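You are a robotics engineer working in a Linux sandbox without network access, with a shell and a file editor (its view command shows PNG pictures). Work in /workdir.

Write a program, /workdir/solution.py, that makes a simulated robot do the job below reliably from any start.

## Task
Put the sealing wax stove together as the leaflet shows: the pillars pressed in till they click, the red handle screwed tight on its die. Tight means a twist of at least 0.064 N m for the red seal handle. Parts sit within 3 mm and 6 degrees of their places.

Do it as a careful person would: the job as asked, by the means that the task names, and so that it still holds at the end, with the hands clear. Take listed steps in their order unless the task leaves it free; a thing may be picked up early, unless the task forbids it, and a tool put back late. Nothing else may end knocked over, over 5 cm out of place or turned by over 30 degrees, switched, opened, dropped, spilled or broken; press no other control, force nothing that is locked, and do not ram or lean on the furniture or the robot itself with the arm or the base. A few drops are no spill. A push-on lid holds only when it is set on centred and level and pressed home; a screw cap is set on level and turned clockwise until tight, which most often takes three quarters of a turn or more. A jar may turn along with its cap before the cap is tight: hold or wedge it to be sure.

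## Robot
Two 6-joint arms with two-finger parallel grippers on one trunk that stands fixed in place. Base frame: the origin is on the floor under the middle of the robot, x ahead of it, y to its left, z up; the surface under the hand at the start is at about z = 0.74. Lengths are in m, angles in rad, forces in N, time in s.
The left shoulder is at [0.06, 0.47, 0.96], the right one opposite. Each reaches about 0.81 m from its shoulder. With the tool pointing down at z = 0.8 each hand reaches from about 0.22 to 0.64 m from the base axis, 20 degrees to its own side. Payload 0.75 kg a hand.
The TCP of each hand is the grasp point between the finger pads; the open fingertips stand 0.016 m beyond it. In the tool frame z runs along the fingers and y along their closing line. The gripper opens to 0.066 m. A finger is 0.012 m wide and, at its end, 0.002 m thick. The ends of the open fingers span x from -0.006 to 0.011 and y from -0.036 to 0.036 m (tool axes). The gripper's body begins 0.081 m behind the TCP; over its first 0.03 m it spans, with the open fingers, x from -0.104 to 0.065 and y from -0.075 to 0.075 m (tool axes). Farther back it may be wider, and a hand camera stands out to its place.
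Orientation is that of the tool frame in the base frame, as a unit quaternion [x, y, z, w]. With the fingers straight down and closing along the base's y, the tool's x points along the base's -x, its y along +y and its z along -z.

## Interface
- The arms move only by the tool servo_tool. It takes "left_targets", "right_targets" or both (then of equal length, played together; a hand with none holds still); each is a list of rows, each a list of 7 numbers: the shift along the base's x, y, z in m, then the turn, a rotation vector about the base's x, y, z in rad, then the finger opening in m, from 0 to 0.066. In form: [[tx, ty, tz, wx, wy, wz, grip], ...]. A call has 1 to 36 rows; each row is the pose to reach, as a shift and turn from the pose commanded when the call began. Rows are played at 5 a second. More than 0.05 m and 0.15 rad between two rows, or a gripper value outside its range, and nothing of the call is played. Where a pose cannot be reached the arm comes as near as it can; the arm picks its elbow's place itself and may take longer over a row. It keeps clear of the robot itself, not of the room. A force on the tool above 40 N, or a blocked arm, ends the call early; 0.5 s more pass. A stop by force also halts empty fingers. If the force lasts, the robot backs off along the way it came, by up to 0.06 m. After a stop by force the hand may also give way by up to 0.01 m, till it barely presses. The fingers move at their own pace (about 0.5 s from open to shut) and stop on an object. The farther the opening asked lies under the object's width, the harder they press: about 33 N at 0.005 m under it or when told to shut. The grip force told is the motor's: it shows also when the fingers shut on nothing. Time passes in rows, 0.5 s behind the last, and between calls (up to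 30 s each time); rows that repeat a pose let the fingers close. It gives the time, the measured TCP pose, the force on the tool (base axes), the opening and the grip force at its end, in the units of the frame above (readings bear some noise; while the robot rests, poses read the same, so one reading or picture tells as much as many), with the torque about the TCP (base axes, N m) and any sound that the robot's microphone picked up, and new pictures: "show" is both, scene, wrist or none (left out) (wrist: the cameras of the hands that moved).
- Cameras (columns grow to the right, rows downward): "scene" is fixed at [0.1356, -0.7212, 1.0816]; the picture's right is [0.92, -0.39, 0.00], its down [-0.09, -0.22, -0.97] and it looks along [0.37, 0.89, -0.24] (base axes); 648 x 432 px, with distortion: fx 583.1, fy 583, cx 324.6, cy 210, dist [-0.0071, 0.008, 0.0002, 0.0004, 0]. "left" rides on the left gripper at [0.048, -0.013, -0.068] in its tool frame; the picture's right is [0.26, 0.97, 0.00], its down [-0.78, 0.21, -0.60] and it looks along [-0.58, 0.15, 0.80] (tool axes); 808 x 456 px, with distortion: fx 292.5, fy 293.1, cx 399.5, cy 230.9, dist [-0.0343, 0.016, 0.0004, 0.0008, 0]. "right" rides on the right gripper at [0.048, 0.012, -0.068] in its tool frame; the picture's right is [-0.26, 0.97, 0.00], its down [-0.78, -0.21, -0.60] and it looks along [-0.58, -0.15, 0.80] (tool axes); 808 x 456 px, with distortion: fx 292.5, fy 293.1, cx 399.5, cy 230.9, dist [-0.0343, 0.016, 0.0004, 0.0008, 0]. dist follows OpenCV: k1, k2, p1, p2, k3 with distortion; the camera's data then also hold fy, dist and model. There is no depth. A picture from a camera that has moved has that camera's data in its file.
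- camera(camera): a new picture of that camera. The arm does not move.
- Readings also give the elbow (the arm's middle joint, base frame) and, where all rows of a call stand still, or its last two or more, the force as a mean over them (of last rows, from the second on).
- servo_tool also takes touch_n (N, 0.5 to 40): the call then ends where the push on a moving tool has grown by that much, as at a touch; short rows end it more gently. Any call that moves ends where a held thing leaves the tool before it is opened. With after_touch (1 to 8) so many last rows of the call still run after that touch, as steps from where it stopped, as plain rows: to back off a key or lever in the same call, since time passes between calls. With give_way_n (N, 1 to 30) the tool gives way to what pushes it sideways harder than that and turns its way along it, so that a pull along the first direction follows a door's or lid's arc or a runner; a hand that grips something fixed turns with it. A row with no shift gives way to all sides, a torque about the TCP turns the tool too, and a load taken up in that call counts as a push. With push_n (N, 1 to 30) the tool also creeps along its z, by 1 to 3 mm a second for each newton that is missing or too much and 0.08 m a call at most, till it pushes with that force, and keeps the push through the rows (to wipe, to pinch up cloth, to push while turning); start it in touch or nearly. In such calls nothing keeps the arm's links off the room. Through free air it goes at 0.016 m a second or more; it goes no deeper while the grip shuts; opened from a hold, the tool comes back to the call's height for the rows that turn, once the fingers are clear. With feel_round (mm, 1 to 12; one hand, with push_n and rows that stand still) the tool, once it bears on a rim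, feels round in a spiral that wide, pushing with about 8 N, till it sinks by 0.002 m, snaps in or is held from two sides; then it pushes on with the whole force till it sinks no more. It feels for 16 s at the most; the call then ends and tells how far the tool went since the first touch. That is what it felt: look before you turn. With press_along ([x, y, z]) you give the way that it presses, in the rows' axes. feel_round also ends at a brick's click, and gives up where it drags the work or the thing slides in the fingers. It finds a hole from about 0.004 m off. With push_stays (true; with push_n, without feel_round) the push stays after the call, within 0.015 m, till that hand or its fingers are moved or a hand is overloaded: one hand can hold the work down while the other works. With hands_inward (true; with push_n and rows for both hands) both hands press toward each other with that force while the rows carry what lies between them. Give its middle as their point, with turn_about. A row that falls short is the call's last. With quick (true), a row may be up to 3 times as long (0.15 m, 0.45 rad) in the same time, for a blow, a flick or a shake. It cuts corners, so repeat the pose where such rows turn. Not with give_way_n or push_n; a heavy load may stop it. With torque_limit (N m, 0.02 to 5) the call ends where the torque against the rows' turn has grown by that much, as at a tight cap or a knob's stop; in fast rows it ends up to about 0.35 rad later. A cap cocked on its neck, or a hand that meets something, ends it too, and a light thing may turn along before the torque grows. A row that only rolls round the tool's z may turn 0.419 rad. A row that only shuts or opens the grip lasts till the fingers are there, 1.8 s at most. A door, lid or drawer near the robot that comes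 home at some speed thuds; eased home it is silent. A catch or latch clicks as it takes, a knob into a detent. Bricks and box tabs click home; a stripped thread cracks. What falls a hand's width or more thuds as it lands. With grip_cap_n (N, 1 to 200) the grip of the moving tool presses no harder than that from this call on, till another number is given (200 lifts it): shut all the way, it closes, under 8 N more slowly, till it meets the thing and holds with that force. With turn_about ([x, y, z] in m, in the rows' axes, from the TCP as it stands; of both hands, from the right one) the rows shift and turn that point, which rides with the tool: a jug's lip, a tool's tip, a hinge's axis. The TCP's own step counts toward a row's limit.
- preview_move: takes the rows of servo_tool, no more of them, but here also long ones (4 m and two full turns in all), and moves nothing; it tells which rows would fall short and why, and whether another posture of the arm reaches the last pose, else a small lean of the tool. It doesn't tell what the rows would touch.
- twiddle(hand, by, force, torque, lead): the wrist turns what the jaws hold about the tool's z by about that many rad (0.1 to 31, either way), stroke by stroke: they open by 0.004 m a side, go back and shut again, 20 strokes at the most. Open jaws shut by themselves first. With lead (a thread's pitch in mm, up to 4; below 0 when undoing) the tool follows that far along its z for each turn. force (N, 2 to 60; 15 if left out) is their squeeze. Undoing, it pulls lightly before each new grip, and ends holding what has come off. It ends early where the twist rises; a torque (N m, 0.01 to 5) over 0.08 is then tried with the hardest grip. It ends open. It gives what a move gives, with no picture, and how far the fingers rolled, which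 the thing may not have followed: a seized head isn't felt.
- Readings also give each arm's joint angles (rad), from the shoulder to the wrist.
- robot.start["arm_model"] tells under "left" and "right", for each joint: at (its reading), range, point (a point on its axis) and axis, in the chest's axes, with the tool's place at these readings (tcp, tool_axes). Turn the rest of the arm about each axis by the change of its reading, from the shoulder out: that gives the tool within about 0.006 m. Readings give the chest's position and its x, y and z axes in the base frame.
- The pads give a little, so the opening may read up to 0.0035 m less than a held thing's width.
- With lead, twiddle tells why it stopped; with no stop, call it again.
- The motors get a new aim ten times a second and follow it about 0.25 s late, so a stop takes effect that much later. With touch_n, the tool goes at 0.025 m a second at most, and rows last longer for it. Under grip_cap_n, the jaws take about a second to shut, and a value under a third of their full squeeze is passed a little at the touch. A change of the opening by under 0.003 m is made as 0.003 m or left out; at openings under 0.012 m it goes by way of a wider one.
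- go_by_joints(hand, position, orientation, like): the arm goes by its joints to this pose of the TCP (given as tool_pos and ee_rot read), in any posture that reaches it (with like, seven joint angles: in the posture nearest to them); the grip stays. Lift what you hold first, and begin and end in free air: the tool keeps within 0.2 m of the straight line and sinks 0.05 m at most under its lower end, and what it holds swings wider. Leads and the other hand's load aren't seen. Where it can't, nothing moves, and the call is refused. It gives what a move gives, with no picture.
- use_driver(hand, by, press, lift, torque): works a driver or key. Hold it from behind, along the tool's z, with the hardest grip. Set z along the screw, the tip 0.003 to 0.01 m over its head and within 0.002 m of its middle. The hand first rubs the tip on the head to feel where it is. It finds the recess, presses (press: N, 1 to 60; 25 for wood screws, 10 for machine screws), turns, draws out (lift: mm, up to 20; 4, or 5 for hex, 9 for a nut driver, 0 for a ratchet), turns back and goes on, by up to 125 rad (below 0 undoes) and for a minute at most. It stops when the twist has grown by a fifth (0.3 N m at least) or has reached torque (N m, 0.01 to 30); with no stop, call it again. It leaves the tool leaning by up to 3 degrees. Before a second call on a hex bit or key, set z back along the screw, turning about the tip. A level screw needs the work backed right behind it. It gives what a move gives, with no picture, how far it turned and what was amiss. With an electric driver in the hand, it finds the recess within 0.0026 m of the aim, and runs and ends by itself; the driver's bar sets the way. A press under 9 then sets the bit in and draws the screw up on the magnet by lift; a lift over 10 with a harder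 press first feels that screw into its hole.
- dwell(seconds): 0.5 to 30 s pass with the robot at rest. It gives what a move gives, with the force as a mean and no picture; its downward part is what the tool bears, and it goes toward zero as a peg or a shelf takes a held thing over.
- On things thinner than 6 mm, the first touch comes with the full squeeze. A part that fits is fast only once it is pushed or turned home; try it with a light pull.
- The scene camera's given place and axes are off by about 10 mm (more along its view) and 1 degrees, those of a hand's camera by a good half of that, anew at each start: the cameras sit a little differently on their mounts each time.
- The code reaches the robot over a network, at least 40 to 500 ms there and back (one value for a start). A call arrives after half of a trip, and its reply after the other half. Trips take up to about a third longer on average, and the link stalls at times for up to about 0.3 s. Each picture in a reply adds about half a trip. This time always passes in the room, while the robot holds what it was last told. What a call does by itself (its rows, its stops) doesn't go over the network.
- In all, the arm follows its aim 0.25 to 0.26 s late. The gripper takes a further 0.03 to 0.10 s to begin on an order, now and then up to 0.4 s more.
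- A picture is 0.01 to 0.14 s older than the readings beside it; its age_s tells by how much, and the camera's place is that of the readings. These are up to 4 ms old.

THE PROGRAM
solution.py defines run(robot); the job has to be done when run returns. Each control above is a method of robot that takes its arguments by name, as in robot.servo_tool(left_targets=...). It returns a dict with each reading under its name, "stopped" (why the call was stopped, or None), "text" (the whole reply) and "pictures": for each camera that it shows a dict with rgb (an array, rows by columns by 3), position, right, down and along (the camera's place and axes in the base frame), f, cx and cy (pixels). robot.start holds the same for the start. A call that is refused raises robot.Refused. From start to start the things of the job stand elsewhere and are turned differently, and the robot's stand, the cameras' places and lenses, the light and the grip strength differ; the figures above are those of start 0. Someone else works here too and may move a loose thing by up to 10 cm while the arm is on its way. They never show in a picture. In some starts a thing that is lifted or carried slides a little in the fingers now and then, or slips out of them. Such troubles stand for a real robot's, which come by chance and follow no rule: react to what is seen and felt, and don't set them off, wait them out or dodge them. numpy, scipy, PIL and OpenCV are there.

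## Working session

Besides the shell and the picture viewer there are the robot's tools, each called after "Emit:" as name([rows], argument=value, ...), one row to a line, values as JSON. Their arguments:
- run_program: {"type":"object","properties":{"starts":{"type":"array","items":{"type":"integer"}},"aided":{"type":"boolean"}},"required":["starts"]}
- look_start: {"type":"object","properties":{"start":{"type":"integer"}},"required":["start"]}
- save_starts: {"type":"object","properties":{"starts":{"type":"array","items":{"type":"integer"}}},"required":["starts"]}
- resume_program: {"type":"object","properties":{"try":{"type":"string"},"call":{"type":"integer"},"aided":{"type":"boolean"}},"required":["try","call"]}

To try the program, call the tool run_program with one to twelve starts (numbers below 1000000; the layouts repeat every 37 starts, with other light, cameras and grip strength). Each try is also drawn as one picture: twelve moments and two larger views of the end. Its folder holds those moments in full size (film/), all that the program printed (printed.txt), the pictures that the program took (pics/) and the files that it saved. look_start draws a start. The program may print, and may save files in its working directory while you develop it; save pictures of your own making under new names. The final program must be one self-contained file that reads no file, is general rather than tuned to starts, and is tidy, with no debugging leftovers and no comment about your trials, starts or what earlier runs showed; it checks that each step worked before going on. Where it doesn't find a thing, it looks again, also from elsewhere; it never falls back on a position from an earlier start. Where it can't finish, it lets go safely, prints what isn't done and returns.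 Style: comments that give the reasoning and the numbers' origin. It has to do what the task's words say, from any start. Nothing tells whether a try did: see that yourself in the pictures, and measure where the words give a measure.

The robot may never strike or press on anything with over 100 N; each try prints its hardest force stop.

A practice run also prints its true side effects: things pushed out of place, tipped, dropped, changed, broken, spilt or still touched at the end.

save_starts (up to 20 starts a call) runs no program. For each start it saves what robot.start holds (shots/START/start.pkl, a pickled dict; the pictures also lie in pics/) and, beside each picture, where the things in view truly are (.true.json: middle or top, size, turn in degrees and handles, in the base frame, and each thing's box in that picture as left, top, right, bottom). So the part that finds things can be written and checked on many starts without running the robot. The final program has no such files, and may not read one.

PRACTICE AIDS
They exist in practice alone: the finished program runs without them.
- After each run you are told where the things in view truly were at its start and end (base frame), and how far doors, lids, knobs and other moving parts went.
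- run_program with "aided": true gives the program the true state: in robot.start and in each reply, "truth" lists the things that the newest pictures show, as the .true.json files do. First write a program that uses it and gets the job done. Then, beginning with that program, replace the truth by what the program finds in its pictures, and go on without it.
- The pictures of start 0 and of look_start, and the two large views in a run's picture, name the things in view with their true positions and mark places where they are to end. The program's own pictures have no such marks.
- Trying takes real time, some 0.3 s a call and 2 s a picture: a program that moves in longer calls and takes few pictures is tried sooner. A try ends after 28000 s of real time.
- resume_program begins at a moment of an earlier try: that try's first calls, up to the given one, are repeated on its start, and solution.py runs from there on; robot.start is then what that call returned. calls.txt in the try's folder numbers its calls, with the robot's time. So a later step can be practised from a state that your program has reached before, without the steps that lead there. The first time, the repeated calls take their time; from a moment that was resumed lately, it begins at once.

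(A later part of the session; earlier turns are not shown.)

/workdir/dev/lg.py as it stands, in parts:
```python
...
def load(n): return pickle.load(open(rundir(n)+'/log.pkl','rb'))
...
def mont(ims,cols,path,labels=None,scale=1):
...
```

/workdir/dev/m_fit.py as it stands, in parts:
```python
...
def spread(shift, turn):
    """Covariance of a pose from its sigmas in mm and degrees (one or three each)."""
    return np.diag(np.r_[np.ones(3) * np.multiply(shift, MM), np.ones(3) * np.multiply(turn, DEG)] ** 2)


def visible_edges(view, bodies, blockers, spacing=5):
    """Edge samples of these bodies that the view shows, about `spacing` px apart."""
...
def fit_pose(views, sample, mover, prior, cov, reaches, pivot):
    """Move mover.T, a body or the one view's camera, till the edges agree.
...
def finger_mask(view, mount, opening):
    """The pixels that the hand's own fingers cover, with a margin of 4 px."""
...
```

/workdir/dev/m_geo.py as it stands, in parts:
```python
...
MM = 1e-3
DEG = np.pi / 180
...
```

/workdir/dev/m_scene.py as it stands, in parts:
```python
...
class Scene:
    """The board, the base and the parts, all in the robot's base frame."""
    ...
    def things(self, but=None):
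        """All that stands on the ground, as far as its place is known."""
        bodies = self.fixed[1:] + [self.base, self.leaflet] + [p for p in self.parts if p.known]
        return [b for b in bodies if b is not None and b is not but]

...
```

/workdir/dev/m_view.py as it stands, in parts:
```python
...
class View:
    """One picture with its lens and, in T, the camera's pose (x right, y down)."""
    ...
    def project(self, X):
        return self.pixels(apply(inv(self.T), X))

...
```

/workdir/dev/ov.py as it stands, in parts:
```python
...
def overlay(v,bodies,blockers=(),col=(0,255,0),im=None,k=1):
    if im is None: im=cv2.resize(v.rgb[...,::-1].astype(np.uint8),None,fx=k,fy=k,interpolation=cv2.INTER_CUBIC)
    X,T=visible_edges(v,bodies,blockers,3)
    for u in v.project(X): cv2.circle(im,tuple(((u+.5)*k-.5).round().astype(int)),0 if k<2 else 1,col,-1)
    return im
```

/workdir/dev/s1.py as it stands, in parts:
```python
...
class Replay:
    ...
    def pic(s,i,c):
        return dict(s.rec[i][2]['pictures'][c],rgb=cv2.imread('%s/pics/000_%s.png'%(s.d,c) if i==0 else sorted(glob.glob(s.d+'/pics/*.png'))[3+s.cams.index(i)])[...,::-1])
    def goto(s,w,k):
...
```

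```bash
cd /workdir/dev; cat ov.py lg.py; cat m_model.py m_fit.py
```

```text
from m_work import *
from lg import mont
def overlay(v,bodies,blockers=(),col=(0,255,0),im=None,k=1):
    if im is None: im=cv2.resize(v.rgb[...,::-1].astype(np.uint8),None,fx=k,fy=k,interpolation=cv2.INTER_CUBIC)
    X,T=visible_edges(v,bodies,blockers,3)
    for u in v.project(X): cv2.circle(im,tuple(((u+.5)*k-.5).round().astype(int)),0 if k<2 else 1,col,-1)
    return im
import pickle,cv2,numpy as np,glob
from scipy.spatial.transform import Rotation as Rot
np.set_printoptions(precision=4,suppress=True,linewidth=170)
def rundir(n): return sorted(glob.glob(f'/workdir/runs/{n:03d}_*'))[0]
def load(n): return pickle.load(open(rundir(n)+'/log.pkl','rb'))
def img(p): return cv2.imdecode(np.frombuffer(p['png'],np.uint8),1)
def mont(ims,cols,path,labels=None,scale=1):
    ims=[cv2.resize(i,None,fx=scale,fy=scale,interpolation=cv2.INTER_CUBIC if scale>1 else cv2.INTER_AREA) for i in ims]
    h=max(i.shape[0] for i in ims); w=max(i.shape[1] for i in ims); rows=-(-len(ims)//cols)
    M=np.zeros((h*rows,w*cols,3),np.uint8)
    for k,i in enumerate(ims):
        y,x=k//cols*h,k%cols*w
        M[y:y+i.shape[0],x:x+i.shape[1]]=i if i.ndim==3 else i[...,None]
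        if labels is not None: cv2.putText(M,str(labels[k]),(x+4,y+16),0,.55,(0,255,255),1,cv2.LINE_AA)
    cv2.imwrite('/workdir/v/'+path,M)
def pic(L,k,h=None):
    P=L[k][2]['pictures']; return img(P[h or next(iter(P))])
def gam(i,g=.6): return (255*(i/255.)**g).astype(np.uint8)
def sheet(n,ks,cols,name,scale=1,g=.7):
    L=load(n); mont([gam(pic(L,k),g) for k in ks],cols,name,ks,scale)
from m_view import *
# ------------------------------------------------------------------ the kit
# The work frame has its origin on the felt under the middle of the walnut base,
# x away from the robot, y to its left, z up.  All sizes are the kit's own, in mm,
# measured from close-up pictures.

BASE_TOP = 18
STOVE = (0, 50)
CORNERS = [(21, -21), (21, 21), (-21, -21), (-21, 21)]
POCKET = (-25, -70)
FORK = (0, -22)
FORK_SEAT = 66.5
RACK_SLOTS = [(-10, 210), (-80, 210), (-10, 270), (-80, 270)]
HOB_RAILS = (-140, 110)
STAND = (30, -240)
FELT = ((-205, 105), (-315, 355))
TABLE = -7


def fixtures():
    """What is fixed on the project board; the cameras find their place by it."""
    rails = [Box((-175, -105), (110 + y - 3, 110 + y + 3), (0, 12), foot=False) for y in (-11, 11)]
    return [Body("felt", [Box(*FELT, (-0.01, 0), foot=False)]), Body("rails", rails),
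            Body("rack", [Box((-105, 15), (185, 295), (0, 11), foot=False)]),
            Body("stand", [Box((10, 50), (-260, -220), (0, 14), foot=False), Mark(*STAND, 14, 9.35)]),
            Body("rest", [Box((-135, -105), (-221.6, -211.8), (0, 10), foot=False)])]


def base_shape():
    """The walnut base with its recesses and the spoon's fork; it lies loose on the felt."""
    sx, sy = STOVE
    solids = [Box((-50, 50), (-100, 100), (0, BASE_TOP), foot=False),
              Mark(sx, sy, BASE_TOP, 19.55), Mark(*POCKET, BASE_TOP, 12.6, square=True),
              Lathe([(BASE_TOP, 4.8), (23, 2.95), (64.4, 2.95)], rims=(0,), at=FORK),
              Box((-9.3, 9.3), (-24.9, -19.1), (64.4, FORK_SEAT))]
    solids += [Box(x, (-24.9, -19.1), (FORK_SEAT, 73), foot=False) for x in ((-9.3, -7.25), (7.25, 9.3))]
    return solids + [Mark(sx + x, sy + y, BASE_TOP, 3.2) for x, y in CORNERS]


LEAFLET = (297, 210, 63 * DEG)  # an A3 sheet, its half width, and how steeply it stands


def leaflet_shape():
    """The leaflet and its prop; the origin is the middle of the sheet's lower edge."""
    length, half, slope = LEAFLET
    side = [(0, 0), (length * np.cos(slope), length * np.sin(slope)), (193, 0)]
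    return [Placed(Box((0, length), (-half, half), (-0.01, 0)), pose(R=rot(-slope * EY))),
            Hull([(x, y, z) for x, z in side for y in (-half, half)])]


def rod(a, b, profile, rims=()):
    """A turned solid whose axis runs from a towards b (mm)."""
    return Placed(Lathe(profile, rims), pose(np.multiply(a, MM), turn_onto(EZ, np.subtract(b, a))))


def shape_of(kind):
    """A part's solids; its origin is the middle of its foot, z up when assembled."""
    if kind == "pillar":
        return [Lathe([(8, 5.9), (52, 5.9)]), Lathe([(0, 2.2), (1.3, 2.95), (8, 2.95)], rims=(0,)),
                Lathe([(52, 2.95), (58.7, 2.95), (60, 2.2)], rims=(2,))]
    if kind == "tea light":
        return [Lathe([(0, 18.9), (20, 19.2)])]
    if kind == "hob":
        marks = [Mark(x, y, z, r, facing=f) for z, f in ((0, -1), (5, 1))
                 for x, y, r in [(0, 0, 13.4)] + [(x, y, 3.6) for x, y in CORNERS]]
        return [Box((-28, 28), (-28, 28), (0, 5))] + marks
    if kind == "die":
        return [Box((-11.8, 11.8), (-11.8, 11.8), (0, 17.7)),
                Lathe([(17.7, 3.95), (25.5, 3.95), (27, 2.9)], rims=(2,))]
    if kind == "handle":
        return [Lathe([(0, 8.3), (12.1, 8.3), (24.6, 7.25), (46.6, 13.4), (60, 13.3), (67.8, 6.6)], rims=(0, 1))]
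    # The spoon: its bowl with the wax in it, and along x the wire and the wooden grip.
    return [Lathe([(0, 7.8), (11, 16.05)], rims=(1,)), Mark(0, 0, 11.4, 11.85),
            rod((16, 0, 11.3), (32.6, 0, 15.5), [(0, 1.2), (17, 1.2)]),
            rod((32.6, 0, 15.5), (41, 0, 15.8), [(0, 1.2), (8, 1.2)]),
            rod((0, 0, 15.8), (1, 0, 15.8), [(40.5, 3.85), (44.4, 5.9), (103, 5), (105.6, 3.8)], rims=(0,))]


# ----------------------------------------------------------------- the hand
# Tool frame, mm.  A finger is a wedge whose end is 9.7 wide about x = 2.6.
# Its cross-sections are: z, the span of x, and the span of y from its inner face.

PAD_X = 2.6 * MM
FINGER = [(16, (-2.2, 7.5), (0, 2.3)), (-20, (-15.1, 14.9), (3.4, 17.5)), (-38, (-21.5, 19), (5.2, 24.5)),
          (-46, (-24.5, 26), (6, 26)), (-54, (-27, 29), (7, 27.5)), (-70, (-20, 21), (8, 28))]
FINGER_LINES = [((7.47, -0.17, 16), (-2.17, -0.17, 16), 0.15, 0.85, 8),
                ((-2.17, -0.17, 16), (-18.66, 4.37, -30), 0.04, 1.0, 50),
                ((7.47, 2.27, 16), (14.85, 17.48, -20), 0.06, 0.9, 50)]


def on_finger(points, side, opening):
    """Points of one finger (mm, from its inner face) in the tool frame (m)."""
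    return (np.array(points, float) * MM + opening / 2 * EY) * (1, side, 1)


# The rest of the hand, as cross-sections (z, span of x, span of y): the fingers'
# rail, the hand camera, a second camera's housing opposite it, and the wrist.
HOUSINGS = [[(-70, (-40, 30), (-75, 75)), (-115, (-40, 30), (-75, 75))],
            [(-70, (35, 60), (-28, 28)), (-82, (30, 65), (-28, 28)), (-111, (30, 65), (-28, 28))],
            [(-92, (-98, -62), (-28, 28)), (-120, (-112, -40), (-28, 28)), (-142, (-100, -35), (-28, 28))],
            [(-115, (-35, 35), (-45, 45)), (-230, (-35, 35), (-35, 35))]]


# The deck that the arms stand on, in the robot's frame, with 12 mm to spare.
DECK = ((-300, 207), (-700, 700), (600, 849))


def skin(sections, step):
    """Points about `step` apart on a solid lofted through these cross-sections."""
    def between_ends(a, b):
        return np.linspace(a, b, 2 + int(np.abs(np.subtract(b, a)).max() / step))

    rows = np.array([(z, *xs, *ys) for z, xs, ys in sections], float)
    points = []
    for k, (z, x0, x1, y0, y1) in enumerate(np.vstack([between_ends(a, b) for a, b in zip(rows, rows[1:])])):
        points += [(x, y, z) for x in between_ends(x0, x1) for y in between_ends(y0, y1)
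                   if k == 0 or x in (x0, x1) or y in (y0, y1)]
    return np.array(points)


FINGER_SKIN = np.vstack([skin(FINGER[:2], 4), skin(FINGER[1:], 9)])
HOUSING_SKIN = np.vstack([skin(sections, 12) for sections in HOUSINGS]) * MM
HAND_CORNERS = np.array([(x, y, z) for z, xs, ys in sum(HOUSINGS, []) for x in xs for y in ys]) * MM


def hand_skin(opening):
    return np.vstack([on_finger(FINGER_SKIN, side, opening) for side in (-1, 1)] + [HOUSING_SKIN])
from m_model import *
# ------------------------------------------------- fitting shapes to pictures

def spread(shift, turn):
    """Covariance of a pose from its sigmas in mm and degrees (one or three each)."""
    return np.diag(np.r_[np.ones(3) * np.multiply(shift, MM), np.ones(3) * np.multiply(turn, DEG)] ** 2)


def visible_edges(view, bodies, blockers, spacing=5):
    """Edge samples of these bodies that the view shows, about `spacing` px apart."""
    pieces = []
    for body in bodies:
        near = max(min(body.distance(view.eye[None])[0], 0.6), 0.06)
        pieces.append(body.edges(view.eye, near * spacing / view.focal[0]))
    X, T = joined(pieces)
    ok = (apply(inv(view.T), X)[:, 2] > 0.02) & view.shows(view.project(X))
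    X, T = X[ok], T[ok]
    for body in list(bodies) + [b for b in blockers if b not in bodies]:
        if len(X):
            ok = ~body.blocks(view.eye, X)
            X, T = X[ok], T[ok]
    return X, T


class Matches:
    """Model edge points in one view, each with the picture's edges near it."""

    def __init__(self, view, X, T, reach):
        self.view, self.X, self.uv = view, X, view.project(X)
        along = unit(view.project(X + 1e-4 * T) - self.uv)
        self.normal = np.c_[-along[:, 1], along[:, 0]]
        self.offset, strength = view.edges_across(self.uv, self.normal, reach)
        # Grain makes steps of up to 4 % of the brightness; real edges mostly over 20 %.
        self.trust = np.clip((strength - 0.04) / 0.16, 0, 1)

    def across(self, X):
        return ((self.view.project(X) - self.uv) * self.normal).sum(-1)

    def weigh(self, D, pivot, scale):
        """Residuals, robust weights and Jacobian, with the model moved by D."""
        X = apply(D, self.X)
        at = self.across(X[None] + np.vstack([np.zeros(3), 1e-5 * np.eye(3)])[:, None])
        slope = (at[1:] - at[0]).T / 1e-5
        miss = self.offset - at[0][:, None]
        weight = self.trust / (1 + (miss / scale) ** 2) ** 2
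        best = weight.argmax(1)[:, None]
        miss, weight = (np.take_along_axis(a, best, 1)[:, 0] for a in (miss, weight))
        return miss, weight, np.c_[slope, np.cross(X - pivot, slope)]


class Fit:
    """What a fit found: its information matrix, and how many samples met an edge."""

    def __init__(self, info, hits, count):
        self.info, self.hits, self.count = info, hits, count
        self.share = hits / max(count, 1)


# Edges are found to about 0.3 px, but some ten neighbours err alike.
EDGE_VARIANCE = 0.3 ** 2 * 10


def fit_pose(views, sample, mover, prior, cov, reaches, pivot):
    """Move mover.T, a body or the one view's camera, till the edges agree.

    sample(view) gives the model's edge points; prior and cov (about the pivot)
    hold the pose in the directions that the pictures leave open.
    """
    is_camera = mover is views[0]
    stiffness = np.linalg.inv(cov)
    result = Fit(np.zeros((6, 6)), 0, 0)
    for reach in reaches:
        found = [(view, *sample(view)) for view in views]
        found = [Matches(*f, reach) for f in found if len(f[1])]
        if not found:
            return Fit(np.zeros((6, 6)), 0, 0)
        start = mover.T
        for scale in np.array([0.6, 0.45, 0.35, 0.35]) * reach:
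            D = np.eye(4) if is_camera else mover.T @ inv(start)
            miss, weight, J = (np.concatenate(a) for a in zip(*(m.weigh(D, pivot, scale) for m in found)))
            J = -J if is_camera else J
            weighted = J.T * weight / (EDGE_VARIANCE * max(1.0, scale) ** 2)
            info = weighted @ J
            pull = weighted @ miss + stiffness @ change(mover.T, prior, pivot)
            mover.T = nudged(mover.T, np.linalg.solve(info + stiffness, pull), pivot)
        result = Fit(info, weight.sum(), len(weight))
    return result


def edge_field(view, blur):
    """Per pixel, how strongly and which way edges run, for coarse searches."""
    g = cv2.GaussianBlur(view.rgb, (0, 0), blur)
    level = 25 + g.mean(2, keepdims=True)
    gx, gy = (cv2.Sobel(g, -1, *d) * blur / 8 / level for d in ((1, 0), (0, 1)))
    field = np.dstack([(gx * gx).sum(2), (gx * gy).sum(2), (gy * gy).sum(2)])
    field /= field[..., :1] + field[..., 2:] + 0.06 ** 2
    field[view.hidden] = 0
    return field


def field_scores(view, field, X, T):
    """For each row of edge points X with tangents T, the agreement with the field."""
    uv = view.project(X)
    t = unit(view.project(X + 1e-4 * T) - uv)
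    tx, ty = t[..., 0], t[..., 1]
    uv = uv.astype(np.float32)
    f = cv2.remap(field, uv[..., 0], uv[..., 1], cv2.INTER_LINEAR)
    # Edges along the tangent count in full, crossing ones by half against it.
    return (f[..., 0] * (ty * ty - tx * tx / 2) - f[..., 1] * 3 * tx * ty
            + f[..., 2] * (tx * tx - ty * ty / 2)).sum(-1)


def likely_poses(views, sample, mover, cov, pivot, blur, tries=3000, keep=4):
    """Draw poses around mover.T as cov spreads them; return the best few."""
    is_camera = mover is views[0]
    draws = np.random.default_rng(0).multivariate_normal(np.zeros(6), cov, tries)
    draws[0] = 0
    R = Rotation.from_rotvec(draws[:, 3:]).as_matrix()
    score = np.zeros(tries)
    for view in views:
        X, T = (a[::max(1, len(a) // 150)] for a in sample(view))
        if not len(X):
            continue
        if is_camera:
            X, T = (X - pivot - draws[:, None, :3]) @ R + pivot, T @ R
        else:
            X, T = (X - pivot) @ R.swapaxes(1, 2) + pivot + draws[:, None, :3], T @ R.swapaxes(1, 2)
        score += field_scores(view, edge_field(view, blur), X, T)
    return [nudged(mover.T, draws[k], pivot) for k in np.argsort(-score)[:keep]]


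def best_fit(views, sample, mover, starts, cov, reaches, pivot):
    """Fit from each of several starting poses and keep the one that meets most edges."""
    prior, tried = mover.T, []
    for T in starts:
        mover.T = T
        fit = fit_pose(views, sample, mover, prior, cov, reaches, pivot)
        tried.append((fit, mover.T))
    fit, mover.T = max(tried, key=lambda t: t[0].hits * t[0].share)
    return fit


def finger_edges(opening):
    X, T = [], []
    for side in (-1, 1):
        for a, b, first, last, count in FINGER_LINES:
            a, b = on_finger([a, b], side, opening)
            X.append(a + np.linspace(first, last, count)[:, None] * (b - a))
            T.append(np.tile(unit(b - a), (count, 1)))
    return np.vstack(X), np.vstack(T)


def find_mount(view, told, opening):
    """Where the camera sits on the hand, from the outline of the open fingers."""
    view.T = told
    X, T = finger_edges(opening)
    uv = view.project(X[::3])
    t = unit(view.project(X[::3] + 1e-4 * T[::3]) - uv)
    normal = np.c_[-t[:, 1], t[:, 0]]
    inside = view.project(np.array([on_finger((2, 6, -3), np.sign(y), opening) for y in X[::3, 1]]))
    normal *= np.sign(((uv - inside) * normal).sum(1))[:, None]
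    light = np.log(cv2.GaussianBlur(view.rgb, (0, 0), 1.5).max(2) + 15)

    def lit(uv):
        uv = uv.astype(np.float32)
        return cv2.remap(light, uv[..., 0], uv[..., 1], cv2.INTER_LINEAR, borderMode=cv2.BORDER_REPLICATE)

    # The black fingers are darker than all behind them; mounts are off by some 6 mm.
    shift = np.zeros(3)
    for span, step, gap in ((21, 1.5, 5), (2, 0.5, 2)):
        grid = np.arange(-span, span + 0.1, step) * MM
        grid = np.stack(np.meshgrid(grid, grid, grid), -1).reshape(-1, 3) + shift
        uv = view.project(X[None, ::3] - grid[:, None])
        shift = grid[np.clip(lit(uv + gap * normal) - lit(uv - gap * normal), -0.6, 0.6).mean(1).argmax()]
    view.T = shifted(told, shift)
    fit = fit_pose([view], lambda v: (X, T), view, told, spread(6, 0.6), (6, 4, 2), told[:3, 3])
    return view.T, fit.share


def finger_mask(view, mount, opening):
    """The pixels that the hand's own fingers cover, with a margin of 4 px."""
    mask = np.zeros((view.height, view.width), np.uint8)
    rings = np.array([[(x, y, z) for x in xs for y in ys] for z, xs, ys in FINGER])
    for side in (-1, 1):
        for a, b in zip(rings, rings[1:]):
            corners = np.vstack([a, b])
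            skin = corners[:, None] + np.linspace(0, 1, 8)[:, None, None, None] * (corners - corners[:, None])
            C = apply(inv(mount), on_finger(skin.reshape(-1, 3), side, opening))
            uv = view.pixels(C[(np.abs(C[:, :2]) < 2.5 * C[:, 2:]).all(1)])
            if len(uv):
                cv2.fillConvexPoly(mask, cv2.convexHull(uv.round().astype(np.int32)), 1)
    return cv2.dilate(mask, np.ones((9, 9), np.uint8)) > 0
```

```bash
cd /workdir/runs/015_start5; grep -n -E "STEP|TROUBLE|---|END" log.txt | cut -c1-100 | tr '\n' ';'; echo; awk '/STEP handle/{p=1} p' log.txt | grep -v "^[0-9]* look" | grep -v -E "^[0-9]* (move|grip)" | cut -c1-165 | sed 's/ q \[.*//'
```

```text
23:21 --- STEP tea light t 40.0;51:39 --- STEP pillar t 65.2;91:69 --- STEP pillar t 105.2;125:96 --- STEP pillar t 139.4;167:130 --- STEP pillar t 182.5;207:162 --- STEP hob t 223.4;235:180 --- STEP spoon t 249.9;264:199 --- STEP die t 279.3;296:220 --- STEP handle t 313.8;415:305 --- inspect;422:309 --- finish;425:311 END real 1013;
220 --- STEP handle t 313.8
220 PLAN handle right 1.8 direct lean 50 side 1 spare 9
222    sight handle True 148/0.67 moved [-0.8  0.7 -0.7  0.5 -0.1  0.2] at [  95. -155.   13.] t82 true [  95. -156.   12.] t82 y154.0
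224    sight handle True 200/0.65 moved [-0.1 -0.3 -0.1 -0.2  0.1  0.1] at [  95. -155.   12.] t81 true [  95. -156.   12.] t82 y154.0
226    sight handle True 249/0.54 moved [ 0.  -0.1  0.5 -0.3  0.1  0.1] at [  95. -156.   13.] t81 true [  95. -156.   12.] t82 y154.0
228    sight handle True 245/0.58 moved [ 0.1  0.1 -0.   0.1  0.  -0. ] at [  95. -155.   13.] t81 true [  95. -156.   12.] t82 y154.0
231    held 194/0.71 slid [-0.1 -0.3  0.2 -0.1  0.8  0.4] miss [127.1 -51.8  25.4] 81.9 true [  96. -155.   56.] t83 y154.0
233    held 198/0.67 slid [ 0.9  0.5 -0.9  0.2 -1.9 -0.8] miss [ 0.2  4.  29.8] 1.8 true [-25. -65.  89.] t1 y-174.0
235    held 199/0.63 slid [ 0.1 -0.  -0.  -0.  -0.3  0.2] miss [-1. -1. 12.] 0.1 true [-26. -71.  72.] t3 y-174.0
237    held 198/0.65 slid [-0.1 -0.1  0.2 -0.  -0.9 -0. ] miss [ 0.5 -0.7  4.6] 1.1 true [-24. -70.  64.] t2 y-175.0
238 TWIST 0.23 true [-24. -71.  64.] t3 y175.0
240 STROKES right 135 lean 25
242    sight handle True 185/0.61 moved [-0.9  0.   4.5  0.5 -0.4 -0. ] at [-26. -69.  65.] t1 miss [ 0.2 -0.3  5. ] 0.9 true [-26. -69.  64.] t0 y175.0
244 TWIST 0.08 true [-26. -69.  64.] t0 y175.0
247    sight handle False 265/0.42 moved [ 0.  0. -0.  0.  0.  0.] at [-26. -68.  60.] t0 miss [ 0.2  0.  -0.3] 0.1 true [-26. -69.  64.] t0 y175.0
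249    sight handle True 192/0.64 moved [-0.1 -1.2  5.1  1.  -0.2 -0. ] at [-26. -69.  65.] t1 miss [ 0.1 -0.4  5.1] 1.0 true [-26. -69.  64.] t0 y175.0
253 TWIST 0.15 true [-26. -69.  63.] t0 y40.0
256    sight handle True 262/0.49 moved [-0.1 -1.7  5.3  0.9 -0.2  1.8] at [-26. -70.  65.] t1 miss [ 0.3 -0.7  4.7] 1.0 true [-26. -69.  63.] t0 y40.0
259 TWIST 0.13 true [-26. -69.  63.] t1 y-95.0
262    sight handle True 266/0.50 moved [ 0.5 -0.7  2.5  1.  -0.8 -0. ] at [-26. -70.  63.] t1 miss [ 0.4 -0.5  4. ] 1.0 true [-26. -69.  63.] t0 y-95.0
265 TWIST 0.14 true [-26. -69.  63.] t0 y130.0
268    sight handle True 269/0.48 moved [-0.3 -1.2  4.2  1.5 -0.   0. ] at [-26. -70.  64.] t1 miss [ 0.1 -0.4  3.6] 1.6 true [-26. -69.  62.] t0 y130.0
271 TWIST 0.14 true [-25. -69.  62.] t0 y-5.0
274    sight handle True 271/0.52 moved [ 0.  -1.4  3.2  1.5 -0.1  0. ] at [-26. -70.  63.] t1 miss [ 0.2 -0.3  3.2] 1.5 true [-26. -69.  62.] t0 y-5.0
277 TWIST 0.11 true [-26. -69.  61.] t0 y-139.0
280    sight handle True 260/0.49 moved [ 0.2 -1.1  2.8  1.2 -0.3  0. ] at [-26. -70.  63.] t1 miss [ 0.3 -0.5  2.8] 1.3 true [-26. -69.  61.] t0 y-139.0
283 TWIST 0.14 true [-26. -69.  61.] t0 y86.0
286    sight handle True 235/0.57 moved [ 0.  -0.9  1.8  1.6 -0.   0. ] at [-26. -69.  62.] t1 miss [-0.1 -0.   1.9] 1.7 true [-26. -69.  61.] t0 y86.0
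289 TWIST 0.16 true [-26. -70.  61.] t0 y-49.0
292    sight handle True 235/0.60 moved [-0.4 -1.5  1.9  1.3 -0.5 -0. ] at [-26. -70.  62.] t1 miss [ 0.1 -0.6  1.9] 1.3 true [-26. -69.  61.] t0 y-49.0
295 TWIST 0.42 true [-26. -69.  60.] t0 y-179.0
298    sight handle True 235/0.55 moved [ 0.  -0.9  1.3  1.6 -0.1  0.1] at [-26. -69.  61.] t1 miss [ 0.1 -0.4  1.6] 1.6 true [-26. -69.  60.] t0 y-178.0
301 TWIST 0.31 true [-26. -69.  60.] t0 y-179.0
304    sight handle True 230/0.51 moved [-0.2 -1.2  1.6  1.2 -0.3  0. ] at [-26. -69.  61.] t1 miss [ 0.2 -0.5  1.4] 1.2 true [-26. -69.  60.] t0 y-178.0
305 --- inspect
308    sight hob True 183/0.60 moved [ 0.8  1.5 -0.9 -0.2 -0.9  0.2] at [ 0. 53. 64.] t1 miss [ 1.   1.6 -0.8] 0.8 true [-1. 51. 65.] t0 y-90.0
309    sight spoon True 331/0.46 moved [ 0.9 -0.7 -0.5 -1.2  1.7 -1.4] at [-1.  6. 69.] t2 miss [ 0.8 -0.7 -0.4] 2.5 true [-0.  6. 67.] t0 y-90.0
309 --- finish
311 END real 1013
```

```bash
cd /workdir/dev; cat m_view.py; cat m_plan.py | head -120; ls ../runs/015_start2/pics | head -8; cat > rv.py <<'E'
from m_job import *
import pickle,glob,json,cv2,os
from lg import mont,gam
from ov import overlay
np.set_printoptions(precision=1,suppress=True,linewidth=190)
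U6=np.repeat([MM,DEG],3)
class Run:
    def __init__(s,name):
        s.d='/workdir/runs/'+name; s.base,s.rec=pickle.load(open(s.d+'/log.pkl','rb'))
        files=sorted(f for f in glob.glob(s.d+'/pics/*.png') if not os.path.basename(f).startswith('000'))
        ks=[k for k,r in enumerate(s.rec) if k and r[2].get('pictures')]
        s.file=dict(zip(ks[::-1],files[::-1])); s.ks=ks
    def looks(s): return [k+s.base for k in s.ks if 'cam' in s.rec[k][3]]
    def get(s,n):
        k=n-s.base; _,_,o,t=s.rec[k]; p=dict(o['pictures'][t['hand']]); p['rgb']=cv2.imread(s.file[k])[...,::-1]
        v=View(p); v.T=t['cam']; v.hidden=finger_mask(v,t['mount'],t['opening'])
        sc=Scene(t['work']); sc.base.T=t['base']
        for part,(_,T,known) in zip(sc.parts,t['parts']): part.T,part.known=T,known
        v.truth=o.get('truth'); v.tool=t['tool']
        return v,sc
def crop(v,sc,part,k=2,size=(200,130),both=True,at=None):
    c=v.project((part.middle if at is None else at)[None])[0]; x0=int(np.clip(c[0]-size[0]/2,0,v.width-size[0])); y0=int(np.clip(c[1]-size[1]/2,0,v.height-size[1]))
    im=overlay(v,[part],sc.things(part),k=k); raw=cv2.resize(v.rgb[...,::-1].astype(np.uint8),None,fx=k,fy=k,interpolation=cv2.INTER_CUBIC)
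    f=lambda i:i[y0*k:(y0+size[1])*k,x0*k:(x0+size[0])*k]
    return [f(raw),f(im)] if both else [f(im)]
E
python - <<'E'
from rv import *
R=Run('015_start2'); print(len(R.ks),len(glob.glob(R.d+'/pics/*.png')))
ims=[];L=[]
for n in (174,185,197,208,226):
    v,sc=R.get(n); ims+=crop(v,sc,sc.spoon,2,(300,200),False); L+=[n]
v,sc=R.get(264); ims+=crop(v,sc,sc.handle,2,(300,200),False); L+=[264]
mont(ims,2,'a.png',L)
E
```

```text
from m_geo import *
# --------------------------------------------------------------- pictures

class View:
    """One picture with its lens and, in T, the camera's pose (x right, y down)."""

    def __init__(self, picture):
        self.rgb = np.asarray(picture["rgb"]).astype(np.float32)
        self.smooth = cv2.GaussianBlur(self.rgb, (0, 0), 0.6)
        self.height, self.width = self.rgb.shape[:2]
        self.focal = np.array([picture["f"], picture.get("fy", picture["f"])])
        self.middle = np.array([picture["cx"], picture["cy"]])
        self.dist = np.array(picture.get("dist", np.zeros(5)), float)
        axes = np.c_[picture["right"], picture["down"], picture["along"]]
        self.told = pose(picture["position"], Rotation.from_matrix(axes).as_matrix())
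        self.T = self.told.copy()
        self.hidden = np.zeros((self.height, self.width), bool)

    @property
    def eye(self):
        return self.T[:3, 3]

    def pixels(self, C):
        """Pixels of points given in the camera's own frame."""
        z = np.maximum(C[..., 2], 1e-4)
        x, y = np.clip(C[..., 0] / z, -3, 3), np.clip(C[..., 1] / z, -3, 3)
        k1, k2, p1, p2, k3 = self.dist
        s = x * x + y * y
        k = 1 + s * (k1 + s * (k2 + s * k3))
        u = x * k + 2 * p1 * x * y + p2 * (s + 2 * x * x)
        v = y * k + 2 * p2 * x * y + p1 * (s + 2 * y * y)
        return np.stack([u, v], -1) * self.focal + self.middle

    def project(self, X):
        return self.pixels(apply(inv(self.T), X))

    def rays(self, uv):
        """Unit sight lines through these pixels, in the work frame."""
        uv = np.asarray(uv, float)
        xy = (uv - self.middle) / self.focal
        one = np.ones_like(xy[..., :1])
        for _ in range(8):
            xy = xy + (uv - self.pixels(np.concatenate([xy, one], -1))) / self.focal * 0.9
        return unit(np.concatenate([xy, one], -1)) @ self.T[:3, :3].T

    def on_level(self, uv, z):
        d = self.rays(uv)
        return self.eye + d * ((z - self.eye[2]) / np.minimum(d[..., 2], -1e-3))[..., None]

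    def pixel_area(self, X):
        """The area, square to the sight line, that one pixel covers at each of these points."""
        C = apply(inv(self.T), X)
        return C[:, 2] ** 3 / np.linalg.norm(C, axis=1) / self.focal.prod()

    def shows(self, uv, margin=4):
        """Which pixels lie in the picture and off the hand's own fingers."""
        ok = ((uv > margin) & (uv < np.array([self.width, self.height]) - 1 - margin)).all(-1)
        at = np.where(ok[..., None], uv, 0).round().astype(int)
        return ok & ~self.hidden[at[..., 1], at[..., 0]]

    def colours(self, uv):
        uv = uv.astype(np.float32)
        return cv2.remap(self.smooth, uv[..., 0], uv[..., 1], cv2.INTER_LINEAR,
                         borderMode=cv2.BORDER_REPLICATE)

    def edges_across(self, uv, normal, reach, keep=3):
        """Offsets (px) and strengths of the best few edges on each normal."""
        s = np.arange(-reach - 2, reach + 2.01, 0.5)
        line = uv[:, None] + s[None, :, None] * normal[:, None]
        side = np.c_[-normal[:, 1], normal[:, 0]][:, None]
        profile = sum(self.colours(line + t * side) for t in (-1.5, -0.5, 0.5, 1.5)) / 4
        # Steps count against the brightness around them, so shadow hides little.
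        step = np.linalg.norm(profile[:, 4:] - profile[:, :-4], axis=2)
        level = 25 + (profile[:, 4:] + profile[:, :-4]).mean(2) / 2
        left, mid, right = step[:, :-2], step[:, 1:-1], step[:, 2:]
        peak = np.where((mid >= left) & (mid > right), mid / level[:, 1:-1], 0)
        best = np.argsort(-peak, axis=1)[:, :keep]
        left, mid, right, peak = (np.take_along_axis(a, best, 1) for a in (left, mid, right, peak))
        fine = 0.25 * (left - right) / np.minimum(left - 2 * mid + right, -1e-6)
        return s[3:-3][best] + np.clip(fine, -0.25, 0.25), peak
from m_find import *
# -------------------------------------------------------- ways to hold a part

PINCH = np.array([2.6, 0, 12]) * MM  # where the pads bear: 4 mm behind the fingertips


def pinches(place, width, leans, bearings=(0,), sides=(0,), depths=(0,), spare=9, dislike=0.0):
    """Tool poses in a part's frame, with the width, the opening to go round it, and how little each is liked.

    The fingers pinch at a place (mm), close across a bearing, and lean from the
    part's axis, the camera on the low side at a positive lean.  `sides` tilts
    the closing line, for a lying round grip; `depths` sends the fingers deeper.
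    """
    poses, costs = [], []
    for bearing, lean, side, depth in product(bearings, leans, sides, depths):
        R = turn_about(0, side * DEG) @ leaning(bearing * DEG, lean * DEG)
        poses.append(pose(np.multiply(place, MM) - R @ (PINCH - depth * MM * EZ), R))
        costs.append(dislike + abs(depth - depths[0]) / 3)
    ones = np.ones(len(poses))
    return np.array(poses), ones * width * MM, ones * min((width + 2 * spare) * MM, OPEN), np.array(costs)


class Kind:
    """What goes for all parts of one kind; lengths are given in mm.

    entry: how far above its seat it meets its fit; drop: how far above it is let go;
    turns, length: how often it looks the same about its axis, and end for end;
    rests: how it may lie on a flat top, as its origin's height and its tilt, the usual way first;
    key, colour: the point by which it is spotted, and the colour there;
    askew: from how many degrees off its seat it is set anew.
    """

    def __init__(self, name, entry, drop, turns, grasps, rests, key, colour, force=200, length=None, askew=8):
        self.name, self.force, self.solids, self.askew = name, force, shape_of(name), askew * DEG
        self.entry, self.drop, self.key, self.colour = entry * MM, drop * MM, np.multiply(key, MM), colour
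        self.turns = pose(R=turn_z(np.arange(turns) * 2 * np.pi / turns))
        if length:
            self.turns = np.vstack([self.turns, pose(length * MM * EZ, turn_y(np.pi)) @ self.turns])
        self.grasps, self.widths, self.gapes, self.dislike = (np.concatenate(a) for a in zip(*grasps))
        self.points = Body(name, self.solids).outline()
        self.rests = []
        for height, tilt in rests:
            T = pose(height * MM * EZ, turn_y(tilt * DEG))
            X = apply(T, self.points)
            self.rests.append(shifted(T, (X.min(0) + X.max(0)) * (-0.5, -0.5, 0)))


def kinds():
    """Each kind has its usual pinches, and less liked ones that need less room, for awkward places."""
    steep, any_lean, coarse = range(-40, 60, 5), range(-70, 125, 5), range(-70, 125, 10)
    tea_light = [pinches((0, 0, 13), 38, any_lean), pinches((0, 0, 15), 38, coarse, depths=(-1,), spare=5, dislike=2)]
    pillar = [pinches((0, 0, 27), 11.8, any_lean, depths=(0, -2)), pinches((0, 0, 40), 11.8, coarse, depths=(-2,), spare=4, dislike=2)]
    hob = [pinches((0, 0, 2.5), 56, steep, depths=(0, -2)), pinches((0, 0, 5), 56, steep, depths=(-2,), dislike=2)]
    spoon = [pinches((x, 0, 15.8), 11.3, steep, (0, 180), range(-35, 36, 5), (0, -2), dislike=dislike)
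             for x, dislike in ((52, 0), (90, 1.5))]
    die = [pinches((0, 0, 13), 23.6, any_lean), pinches((0, 0, 14), 23.6, any_lean, depths=(-1,), spare=5, dislike=1.5),
           pinches((0, 0, 24.5), 7.9, range(10, 50, 5), range(0, 90, 15), dislike=3)]
    handle = [pinches((0, 0, 52), 26.4, any_lean, depths=(2, 0)),
              pinches((0, 0, 52), 26.4, coarse, (0, 5, 10), depths=(-1, -3), spare=4.5, dislike=1.5)]
    table = [
        # The cup is thin aluminium: 10 N holds its 15 g and leaves no dent.
        Kind("tea light", 9, 4.5, 24, tea_light, [(0, 0), (19, 90)], (0, 0, 20), "odd", force=10, askew=10),
        Kind("pillar", 8, 2, 24, pillar, [(5.9, 90), (2, 65), (1.5, 35), (0, 0)], (0, 0, 30), "odd", length=60),
        Kind("hob", 8, 1, 4, hob, [(0, 0)], (20, 0, 5), "odd", length=5),
        Kind("spoon", 8, 1, 1, spoon, [(0.9, 6.5)], (0, 0, 11), "red", askew=4.5),
        Kind("die", 10, 5.5, 4, die, [(0, 0), (11.8, 90)], (0, 0, 12), "odd", askew=10),
        Kind("handle", 9, 6, 24, handle, [(8.3, 83.8)], (0, 0, 50), "red")]
    return {kind.name: kind for kind in table}


class Part(Body):
    """A part of the kit.  `seat` is its place in the base's frame."""

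    def __init__(self, kind, seat, T=None):
        super().__init__(kind.name, kind.solids, T)
        self.kind, self.seat = kind, seat
        self.known, self.handled, self.seated = T is not None, False, False
        self.not_at = []  # where it was thought to be, but a close look didn't find it


def room(X, bodies):
    """How far each point is from the nearest of these bodies, up to 5 cm."""
    gap = np.full(len(X), 0.05)
    for body in bodies:
        local = apply(inv(body.T), X)
        for s in body.bulk:
            near = ((local - s.centre) ** 2).sum(1) < (s.span + 0.05) ** 2
            if near.any():
                gap[near] = np.minimum(gap[near], s.distance(local[near]))
    return gap


def clearance(T, opening, bodies):
    """The hand's room to spare beyond its errors: 1 mm at the tips, 8 mm at its body."""
    X = hand_skin(opening)
    return (room(apply(T, X), bodies) - np.interp(X[:, 2], (-70 * MM, 16 * MM), (8 * MM, 1 * MM))).min()


def crowding(T, opening, bodies):
    """A cost for a tight approach along the fingers to this pose; infinite if it collides."""
    spare = clearance(T, opening, bodies)
    if spare > 0:
        spare = min(spare, clearance(backed(T, 0.02), opening, bodies), clearance(backed(T, 0.05), opening, bodies))
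    return 2 * max(0.0, 1 - spare / (4 * MM)) ** 2 if spare > 0 else np.inf


def pose_costs(hand, T, floor):
    """Quick costs of many tool poses; infinite if the hand's body is on the floor or the deck.

    Besides the arm's strain, a level closing line counts, and a lean of about
    15 degrees with the camera on the low side, where it sees a part's foot.
    """
    x, z = (T[..., k, :3] @ HAND_CORNERS.T + T[..., k, 3:] for k in (0, 2))
    on_deck = (x < (DECK[0][1] + 8) * MM) & (z < (DECK[2][1] + 8) * MM)
    fine = (z.min(-1) > floor + 8 * MM) & ~on_deck.any(-1) & (np.abs(T[..., 2, 1]) < 0.6)
    T, costs = T[fine], np.full(fine.shape, np.inf)
    lean, side = np.arctan2(-T[:, 2, 0], -T[:, 2, 2]) / DEG, np.arcsin(T[:, 2, 1]) / DEG
    costs[fine] = hand.strain(T) + ((lean - 15) / 50) ** 2 + (np.clip(lean - 50, 0, None) / 15) ** 2 + (side / 20) ** 2
    return costs

000_left.json
000_left.png
000_right.json
000_right.png
000_scene.json
000_scene.png
003_right.json
003_right.png
203 206
```

View /workdir/v/a.png

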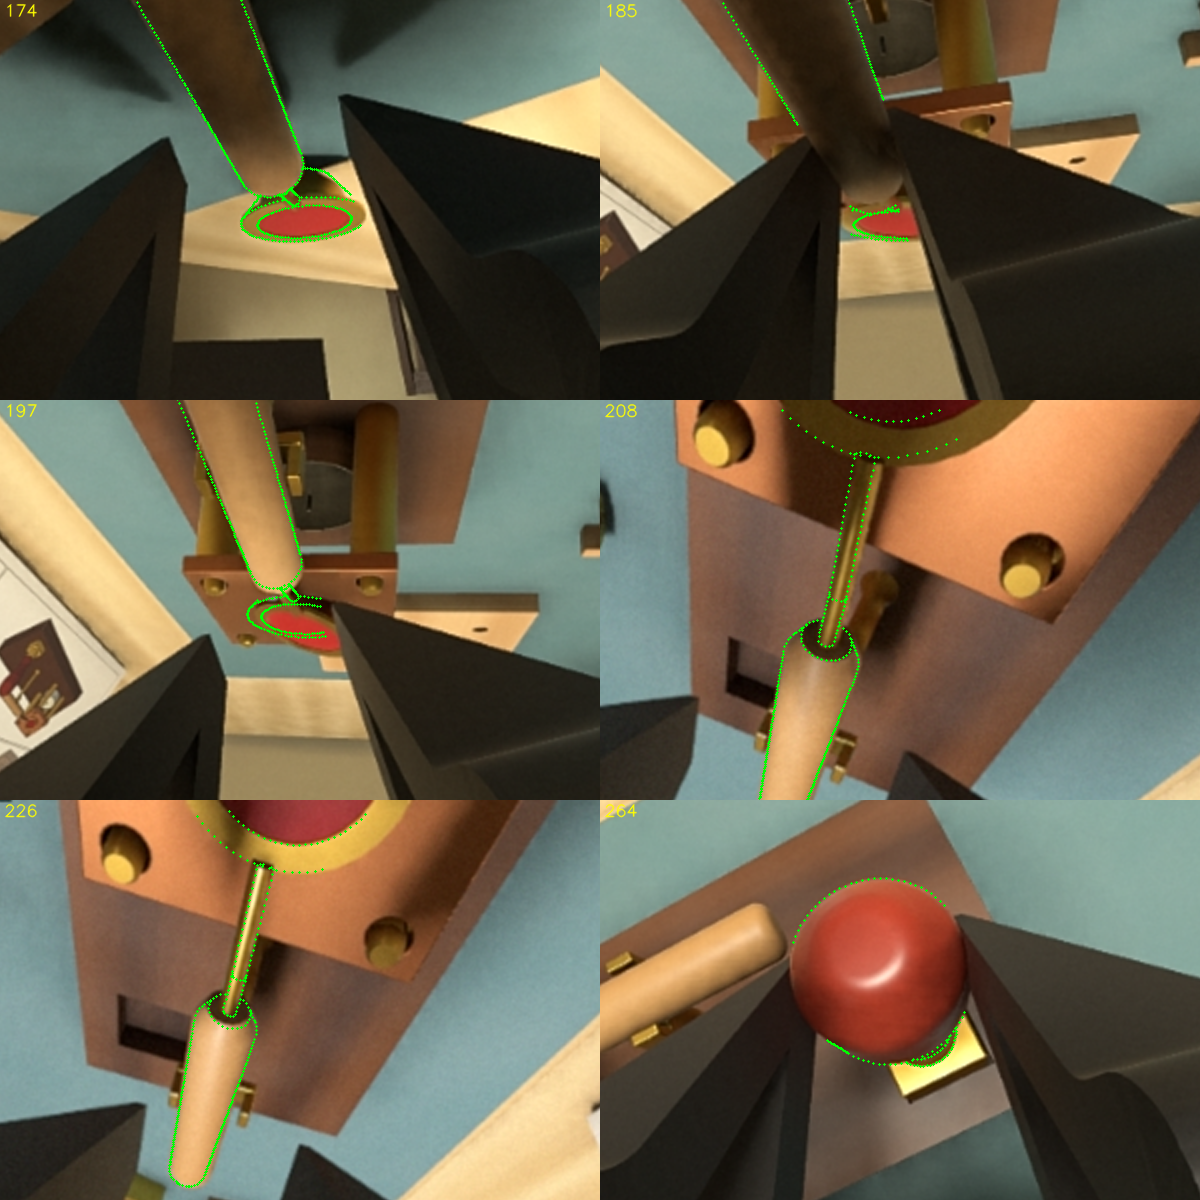

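```bash
cd /workdir/dev; cat > q1.py <<'E'
from rv import *
for name,ns in (('015_start2',(170,183,243,250,262)),('015_start5',(222,233,242))):
    R=Run(name)
    v,sc=R.get(ns[0]); print(name,v.focal,v.middle,v.dist, [(t['name'][:9],t['size']) for t in R.rec[0][2]['truth'] if 'handle' in t['name'] or 'spoon' in t['name']])
    for n in ns:
        out=[]
        for k in (.97,.985,1,1.015,1.03):
            v,sc=R.get(n); v.focal=v.focal*k; T=v.T
            fit=fit_pose([v],lambda w:visible_edges(w,sc.fixed+[sc.base],sc.things()),v,T,spread(10,3),(8,4,2,2),T[:3,3])
            out.append('%.2f'%fit.share)
        print(n,fit.count,out)
E
python q1.py; grep -n "def edges" -A32 m_geo.py | sed -n 1,150p
```

```text
015_start2 [292.5 293.1] [399.5 230.9] [-0.  0.  0.  0.  0.] [('wax melti', [0.122, 0.032, 0.022]), ('red seal ', [0.028, 0.028, 0.068])]
170 48 ['0.91', '0.92', '0.92', '0.93', '0.93']
183 433 ['0.52', '0.68', '0.79', '0.67', '0.55']
243 307 ['0.66', '0.71', '0.75', '0.69', '0.66']
250 367 ['0.58', '0.65', '0.79', '0.68', '0.58']
262 353 ['0.89', '0.91', '0.92', '0.91', '0.89']
015_start5 [292.5 293.1] [399.5 230.9] [-0.  0.  0.  0.  0.] [('wax melti', [0.122, 0.032, 0.022]), ('red seal ', [0.028, 0.028, 0.068])]
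222 250 ['0.87', '0.87', '0.87', '0.87', '0.87']
233 190 ['0.68', '0.72', '0.75', '0.75', '0.71']
242 344 ['0.60', '0.75', '0.78', '0.72', '0.61']
122:    def edges(self, eye, step):
123-        ends = (self.lo, self.hi)
124-        faces = (eye < self.lo, eye > self.hi)
125-        pieces = []
126-        for k in range(3):
127-            i, j = (k + 1) % 3, (k + 2) % 3
128-            for si in (0, 1):
129-                for sj in (0, 1):
130-                    a = self.lo.copy()
131-                    a[i], a[j] = ends[si][i], ends[sj][j]
132-                    on_foot = k != 2 and a[2] == self.lo[2]
133-                    if (faces[si][i] or faces[sj][j]) and (self.foot or not on_foot):
134-                        b = a.copy()
135-                        b[k] = self.hi[k]
136-                        pieces.append(along_line(a, b, step))
137-        return joined(pieces)
138-
139-    def blocks(self, eye, X, grow):
140-        d = X - eye
141-        d[np.abs(d) < 1e-9] = 1e-9
142-        a, b = (self.lo - grow - eye) / d, (self.hi + grow - eye) / d
143-        near, far = np.minimum(a, b).max(1), np.maximum(a, b).min(1)
144-        return (near < far) & (near < 1) & (far > 0)
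145-
146-    def distance(self, X):
147-        d = np.maximum(self.lo - X, X - self.hi)
148-        return np.linalg.norm(np.maximum(d, 0), axis=-1) + np.minimum(d.max(-1), 0)
149-
150-
151-class Lathe:
152-    """A solid turned about z: rows of (height, radius) in mm, from the foot up.
153-
154-    rims lists the rows whose circle shows as an edge; the outline always does.
--
164:    def edges(self, eye, step):
165-        eye = eye - self.at
166-        z, r = self.z, self.r
167-        away, bearing = max(np.hypot(*eye[:2]), 1e-6), np.arctan2(eye[1], eye[0])
168-        slope = np.diff(r) / np.diff(z)
169-        pieces = []
170-        for k, s in enumerate(slope):
171-            # The sight line grazes a cone where the surface normal is square to it.
172-            c = (r[k] + s * (eye[2] - z[k])) / away
173-            if abs(c) < 1:
174-                for a in bearing + np.array([-1, 1]) * np.arccos(c):
175-                    out = np.array([np.cos(a), np.sin(a), 0])
176-                    pieces.append(along_line(r[k] * out + z[k] * EZ,
177-                                             r[k + 1] * out + z[k + 1] * EZ, step))
178-        for k in range(len(z)):
179-            X, T, out = round_circle(z[k] * EZ, r[k], step)
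180-            sight = eye - X
181-            below = sight[:, 2] < 0 if k == 0 else ((out - slope[k - 1] * EZ) * sight).sum(1) > 0
182-            above = sight[:, 2] > 0 if k == len(z) - 1 else ((out - slope[k] * EZ) * sight).sum(1) > 0
183-            seen = below | above if k in self.rims else below != above
184-            pieces.append((X[seen], T[seen]))
185-        X, T = joined(pieces)
186-        return X + self.at, T
187-
188-    def blocks(self, eye, X, grow):
189-        eye, X = eye - self.at, X - self.at
190-        d = X - eye
191-        d[np.abs(d) < 1e-9] = 1e-9
192-        z = self.z.copy()
193-        z[0] -= grow
194-        z[-1] += grow
195-        hit = np.zeros(len(X), bool)
196-        for k in range(len(z) - 1):
--
224:    def edges(self, eye, step):
225-        if (eye[2] - self.centre[2]) * self.facing < 0:
226-            return joined([])
227-        if not self.square:
228-            return round_circle(self.centre, self.radius, step / 2)[:2]
229-        c = self.centre + self.radius * np.array([[1, 1, 0], [-1, 1, 0], [-1, -1, 0], [1, -1, 0]])
230-        return joined([along_line(c[k - 1], c[k], step / 2) for k in range(4)])
231-
232-
233-class Hull:
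234-    """The convex hull of some corners (mm); it hides and collides, but is not matched."""
235-
236-    def __init__(self, corners):
237-        self.corners = np.array(corners, float) * MM
238-        planes = np.unique(ConvexHull(self.corners).equations.round(7), axis=0)
239-        self.normals, self.offsets = planes[:, :3], planes[:, 3]
240-        self.centre = self.corners.mean(0)
241-        self.span = np.linalg.norm(self.corners - self.centre, axis=1).max()
242-
243:    def edges(self, eye, step):
244-        return joined([])
245-
246-    def blocks(self, eye, X, grow):
247-        rate = (X - eye) @ self.normals.T
248-        rate[np.abs(rate) < 1e-9] = 1e-9
249-        t = (grow - self.offsets - self.normals @ eye) / rate
250-        return np.where(rate < 0, t, 0).max(1).clip(0) < np.where(rate > 0, t, 1).min(1).clip(None, 1)
251-
252-    def distance(self, X):
253-        return (X @ self.normals.T + self.offsets).max(-1)
254-
255-
256-class Placed:
257-    """A solid moved to another pose within its body."""
258-
259-    def __init__(self, solid, T):
260-        self.solid, self.T, self.back = solid, T, inv(T)
261-        self.centre, self.span = apply(T, solid.centre), solid.span
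262-
263:    def edges(self, eye, step):
264-        X, T = self.solid.edges(apply(self.back, eye), step)
265-        return apply(self.T, X), T @ self.T[:3, :3].T
266-
267-    def blocks(self, eye, X, grow):
268-        return self.solid.blocks(apply(self.back, eye), apply(self.back, X), grow)
269-
270-    def distance(self, X):
271-        return self.solid.distance(apply(self.back, X))
272-
273-
274-class Body:
275-    """Solids that move together, with their pose T in the work frame."""
276-
277-    def __init__(self, name, solids, T=None):
278-        self.name, self.solids = name, solids
279-        self.bulk = [s for s in solids if s.span > 0]
280-        self.T = np.eye(4) if T is None else T
281-
282:    def edges(self, eye, step):
283-        """Edge points and tangents that face the eye, hidden or not."""
284-        X, T = joined([s.edges(apply(inv(self.T), eye), step) for s in self.solids])
285-        return apply(self.T, X), T @ self.T[:3, :3].T
286-
287-    def blocks(self, eye, X, grow=-0.15 * MM):
288-        """Which points it hides; it is shrunk a little so as not to hide its own skin."""
289-        back = inv(self.T)
290-        eye, X = apply(back, eye), apply(back, X)
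291-        sight = unit(X - eye)
292-        hit = np.zeros(len(X), bool)
293-        for s in self.bulk:
294-            to = s.centre - eye
295-            near = to @ to - (sight @ to) ** 2 < (s.span + abs(grow)) ** 2
296-            if near.any():
297-                hit[near] |= s.blocks(eye, X[near], grow)
298-        return hit
299-
300-    def distance(self, X):
301-        X = apply(inv(self.T), X)
302-        return np.min([s.distance(X) for s in self.bulk], axis=0)
303-
304-    @property
305-    def middle(self):
```

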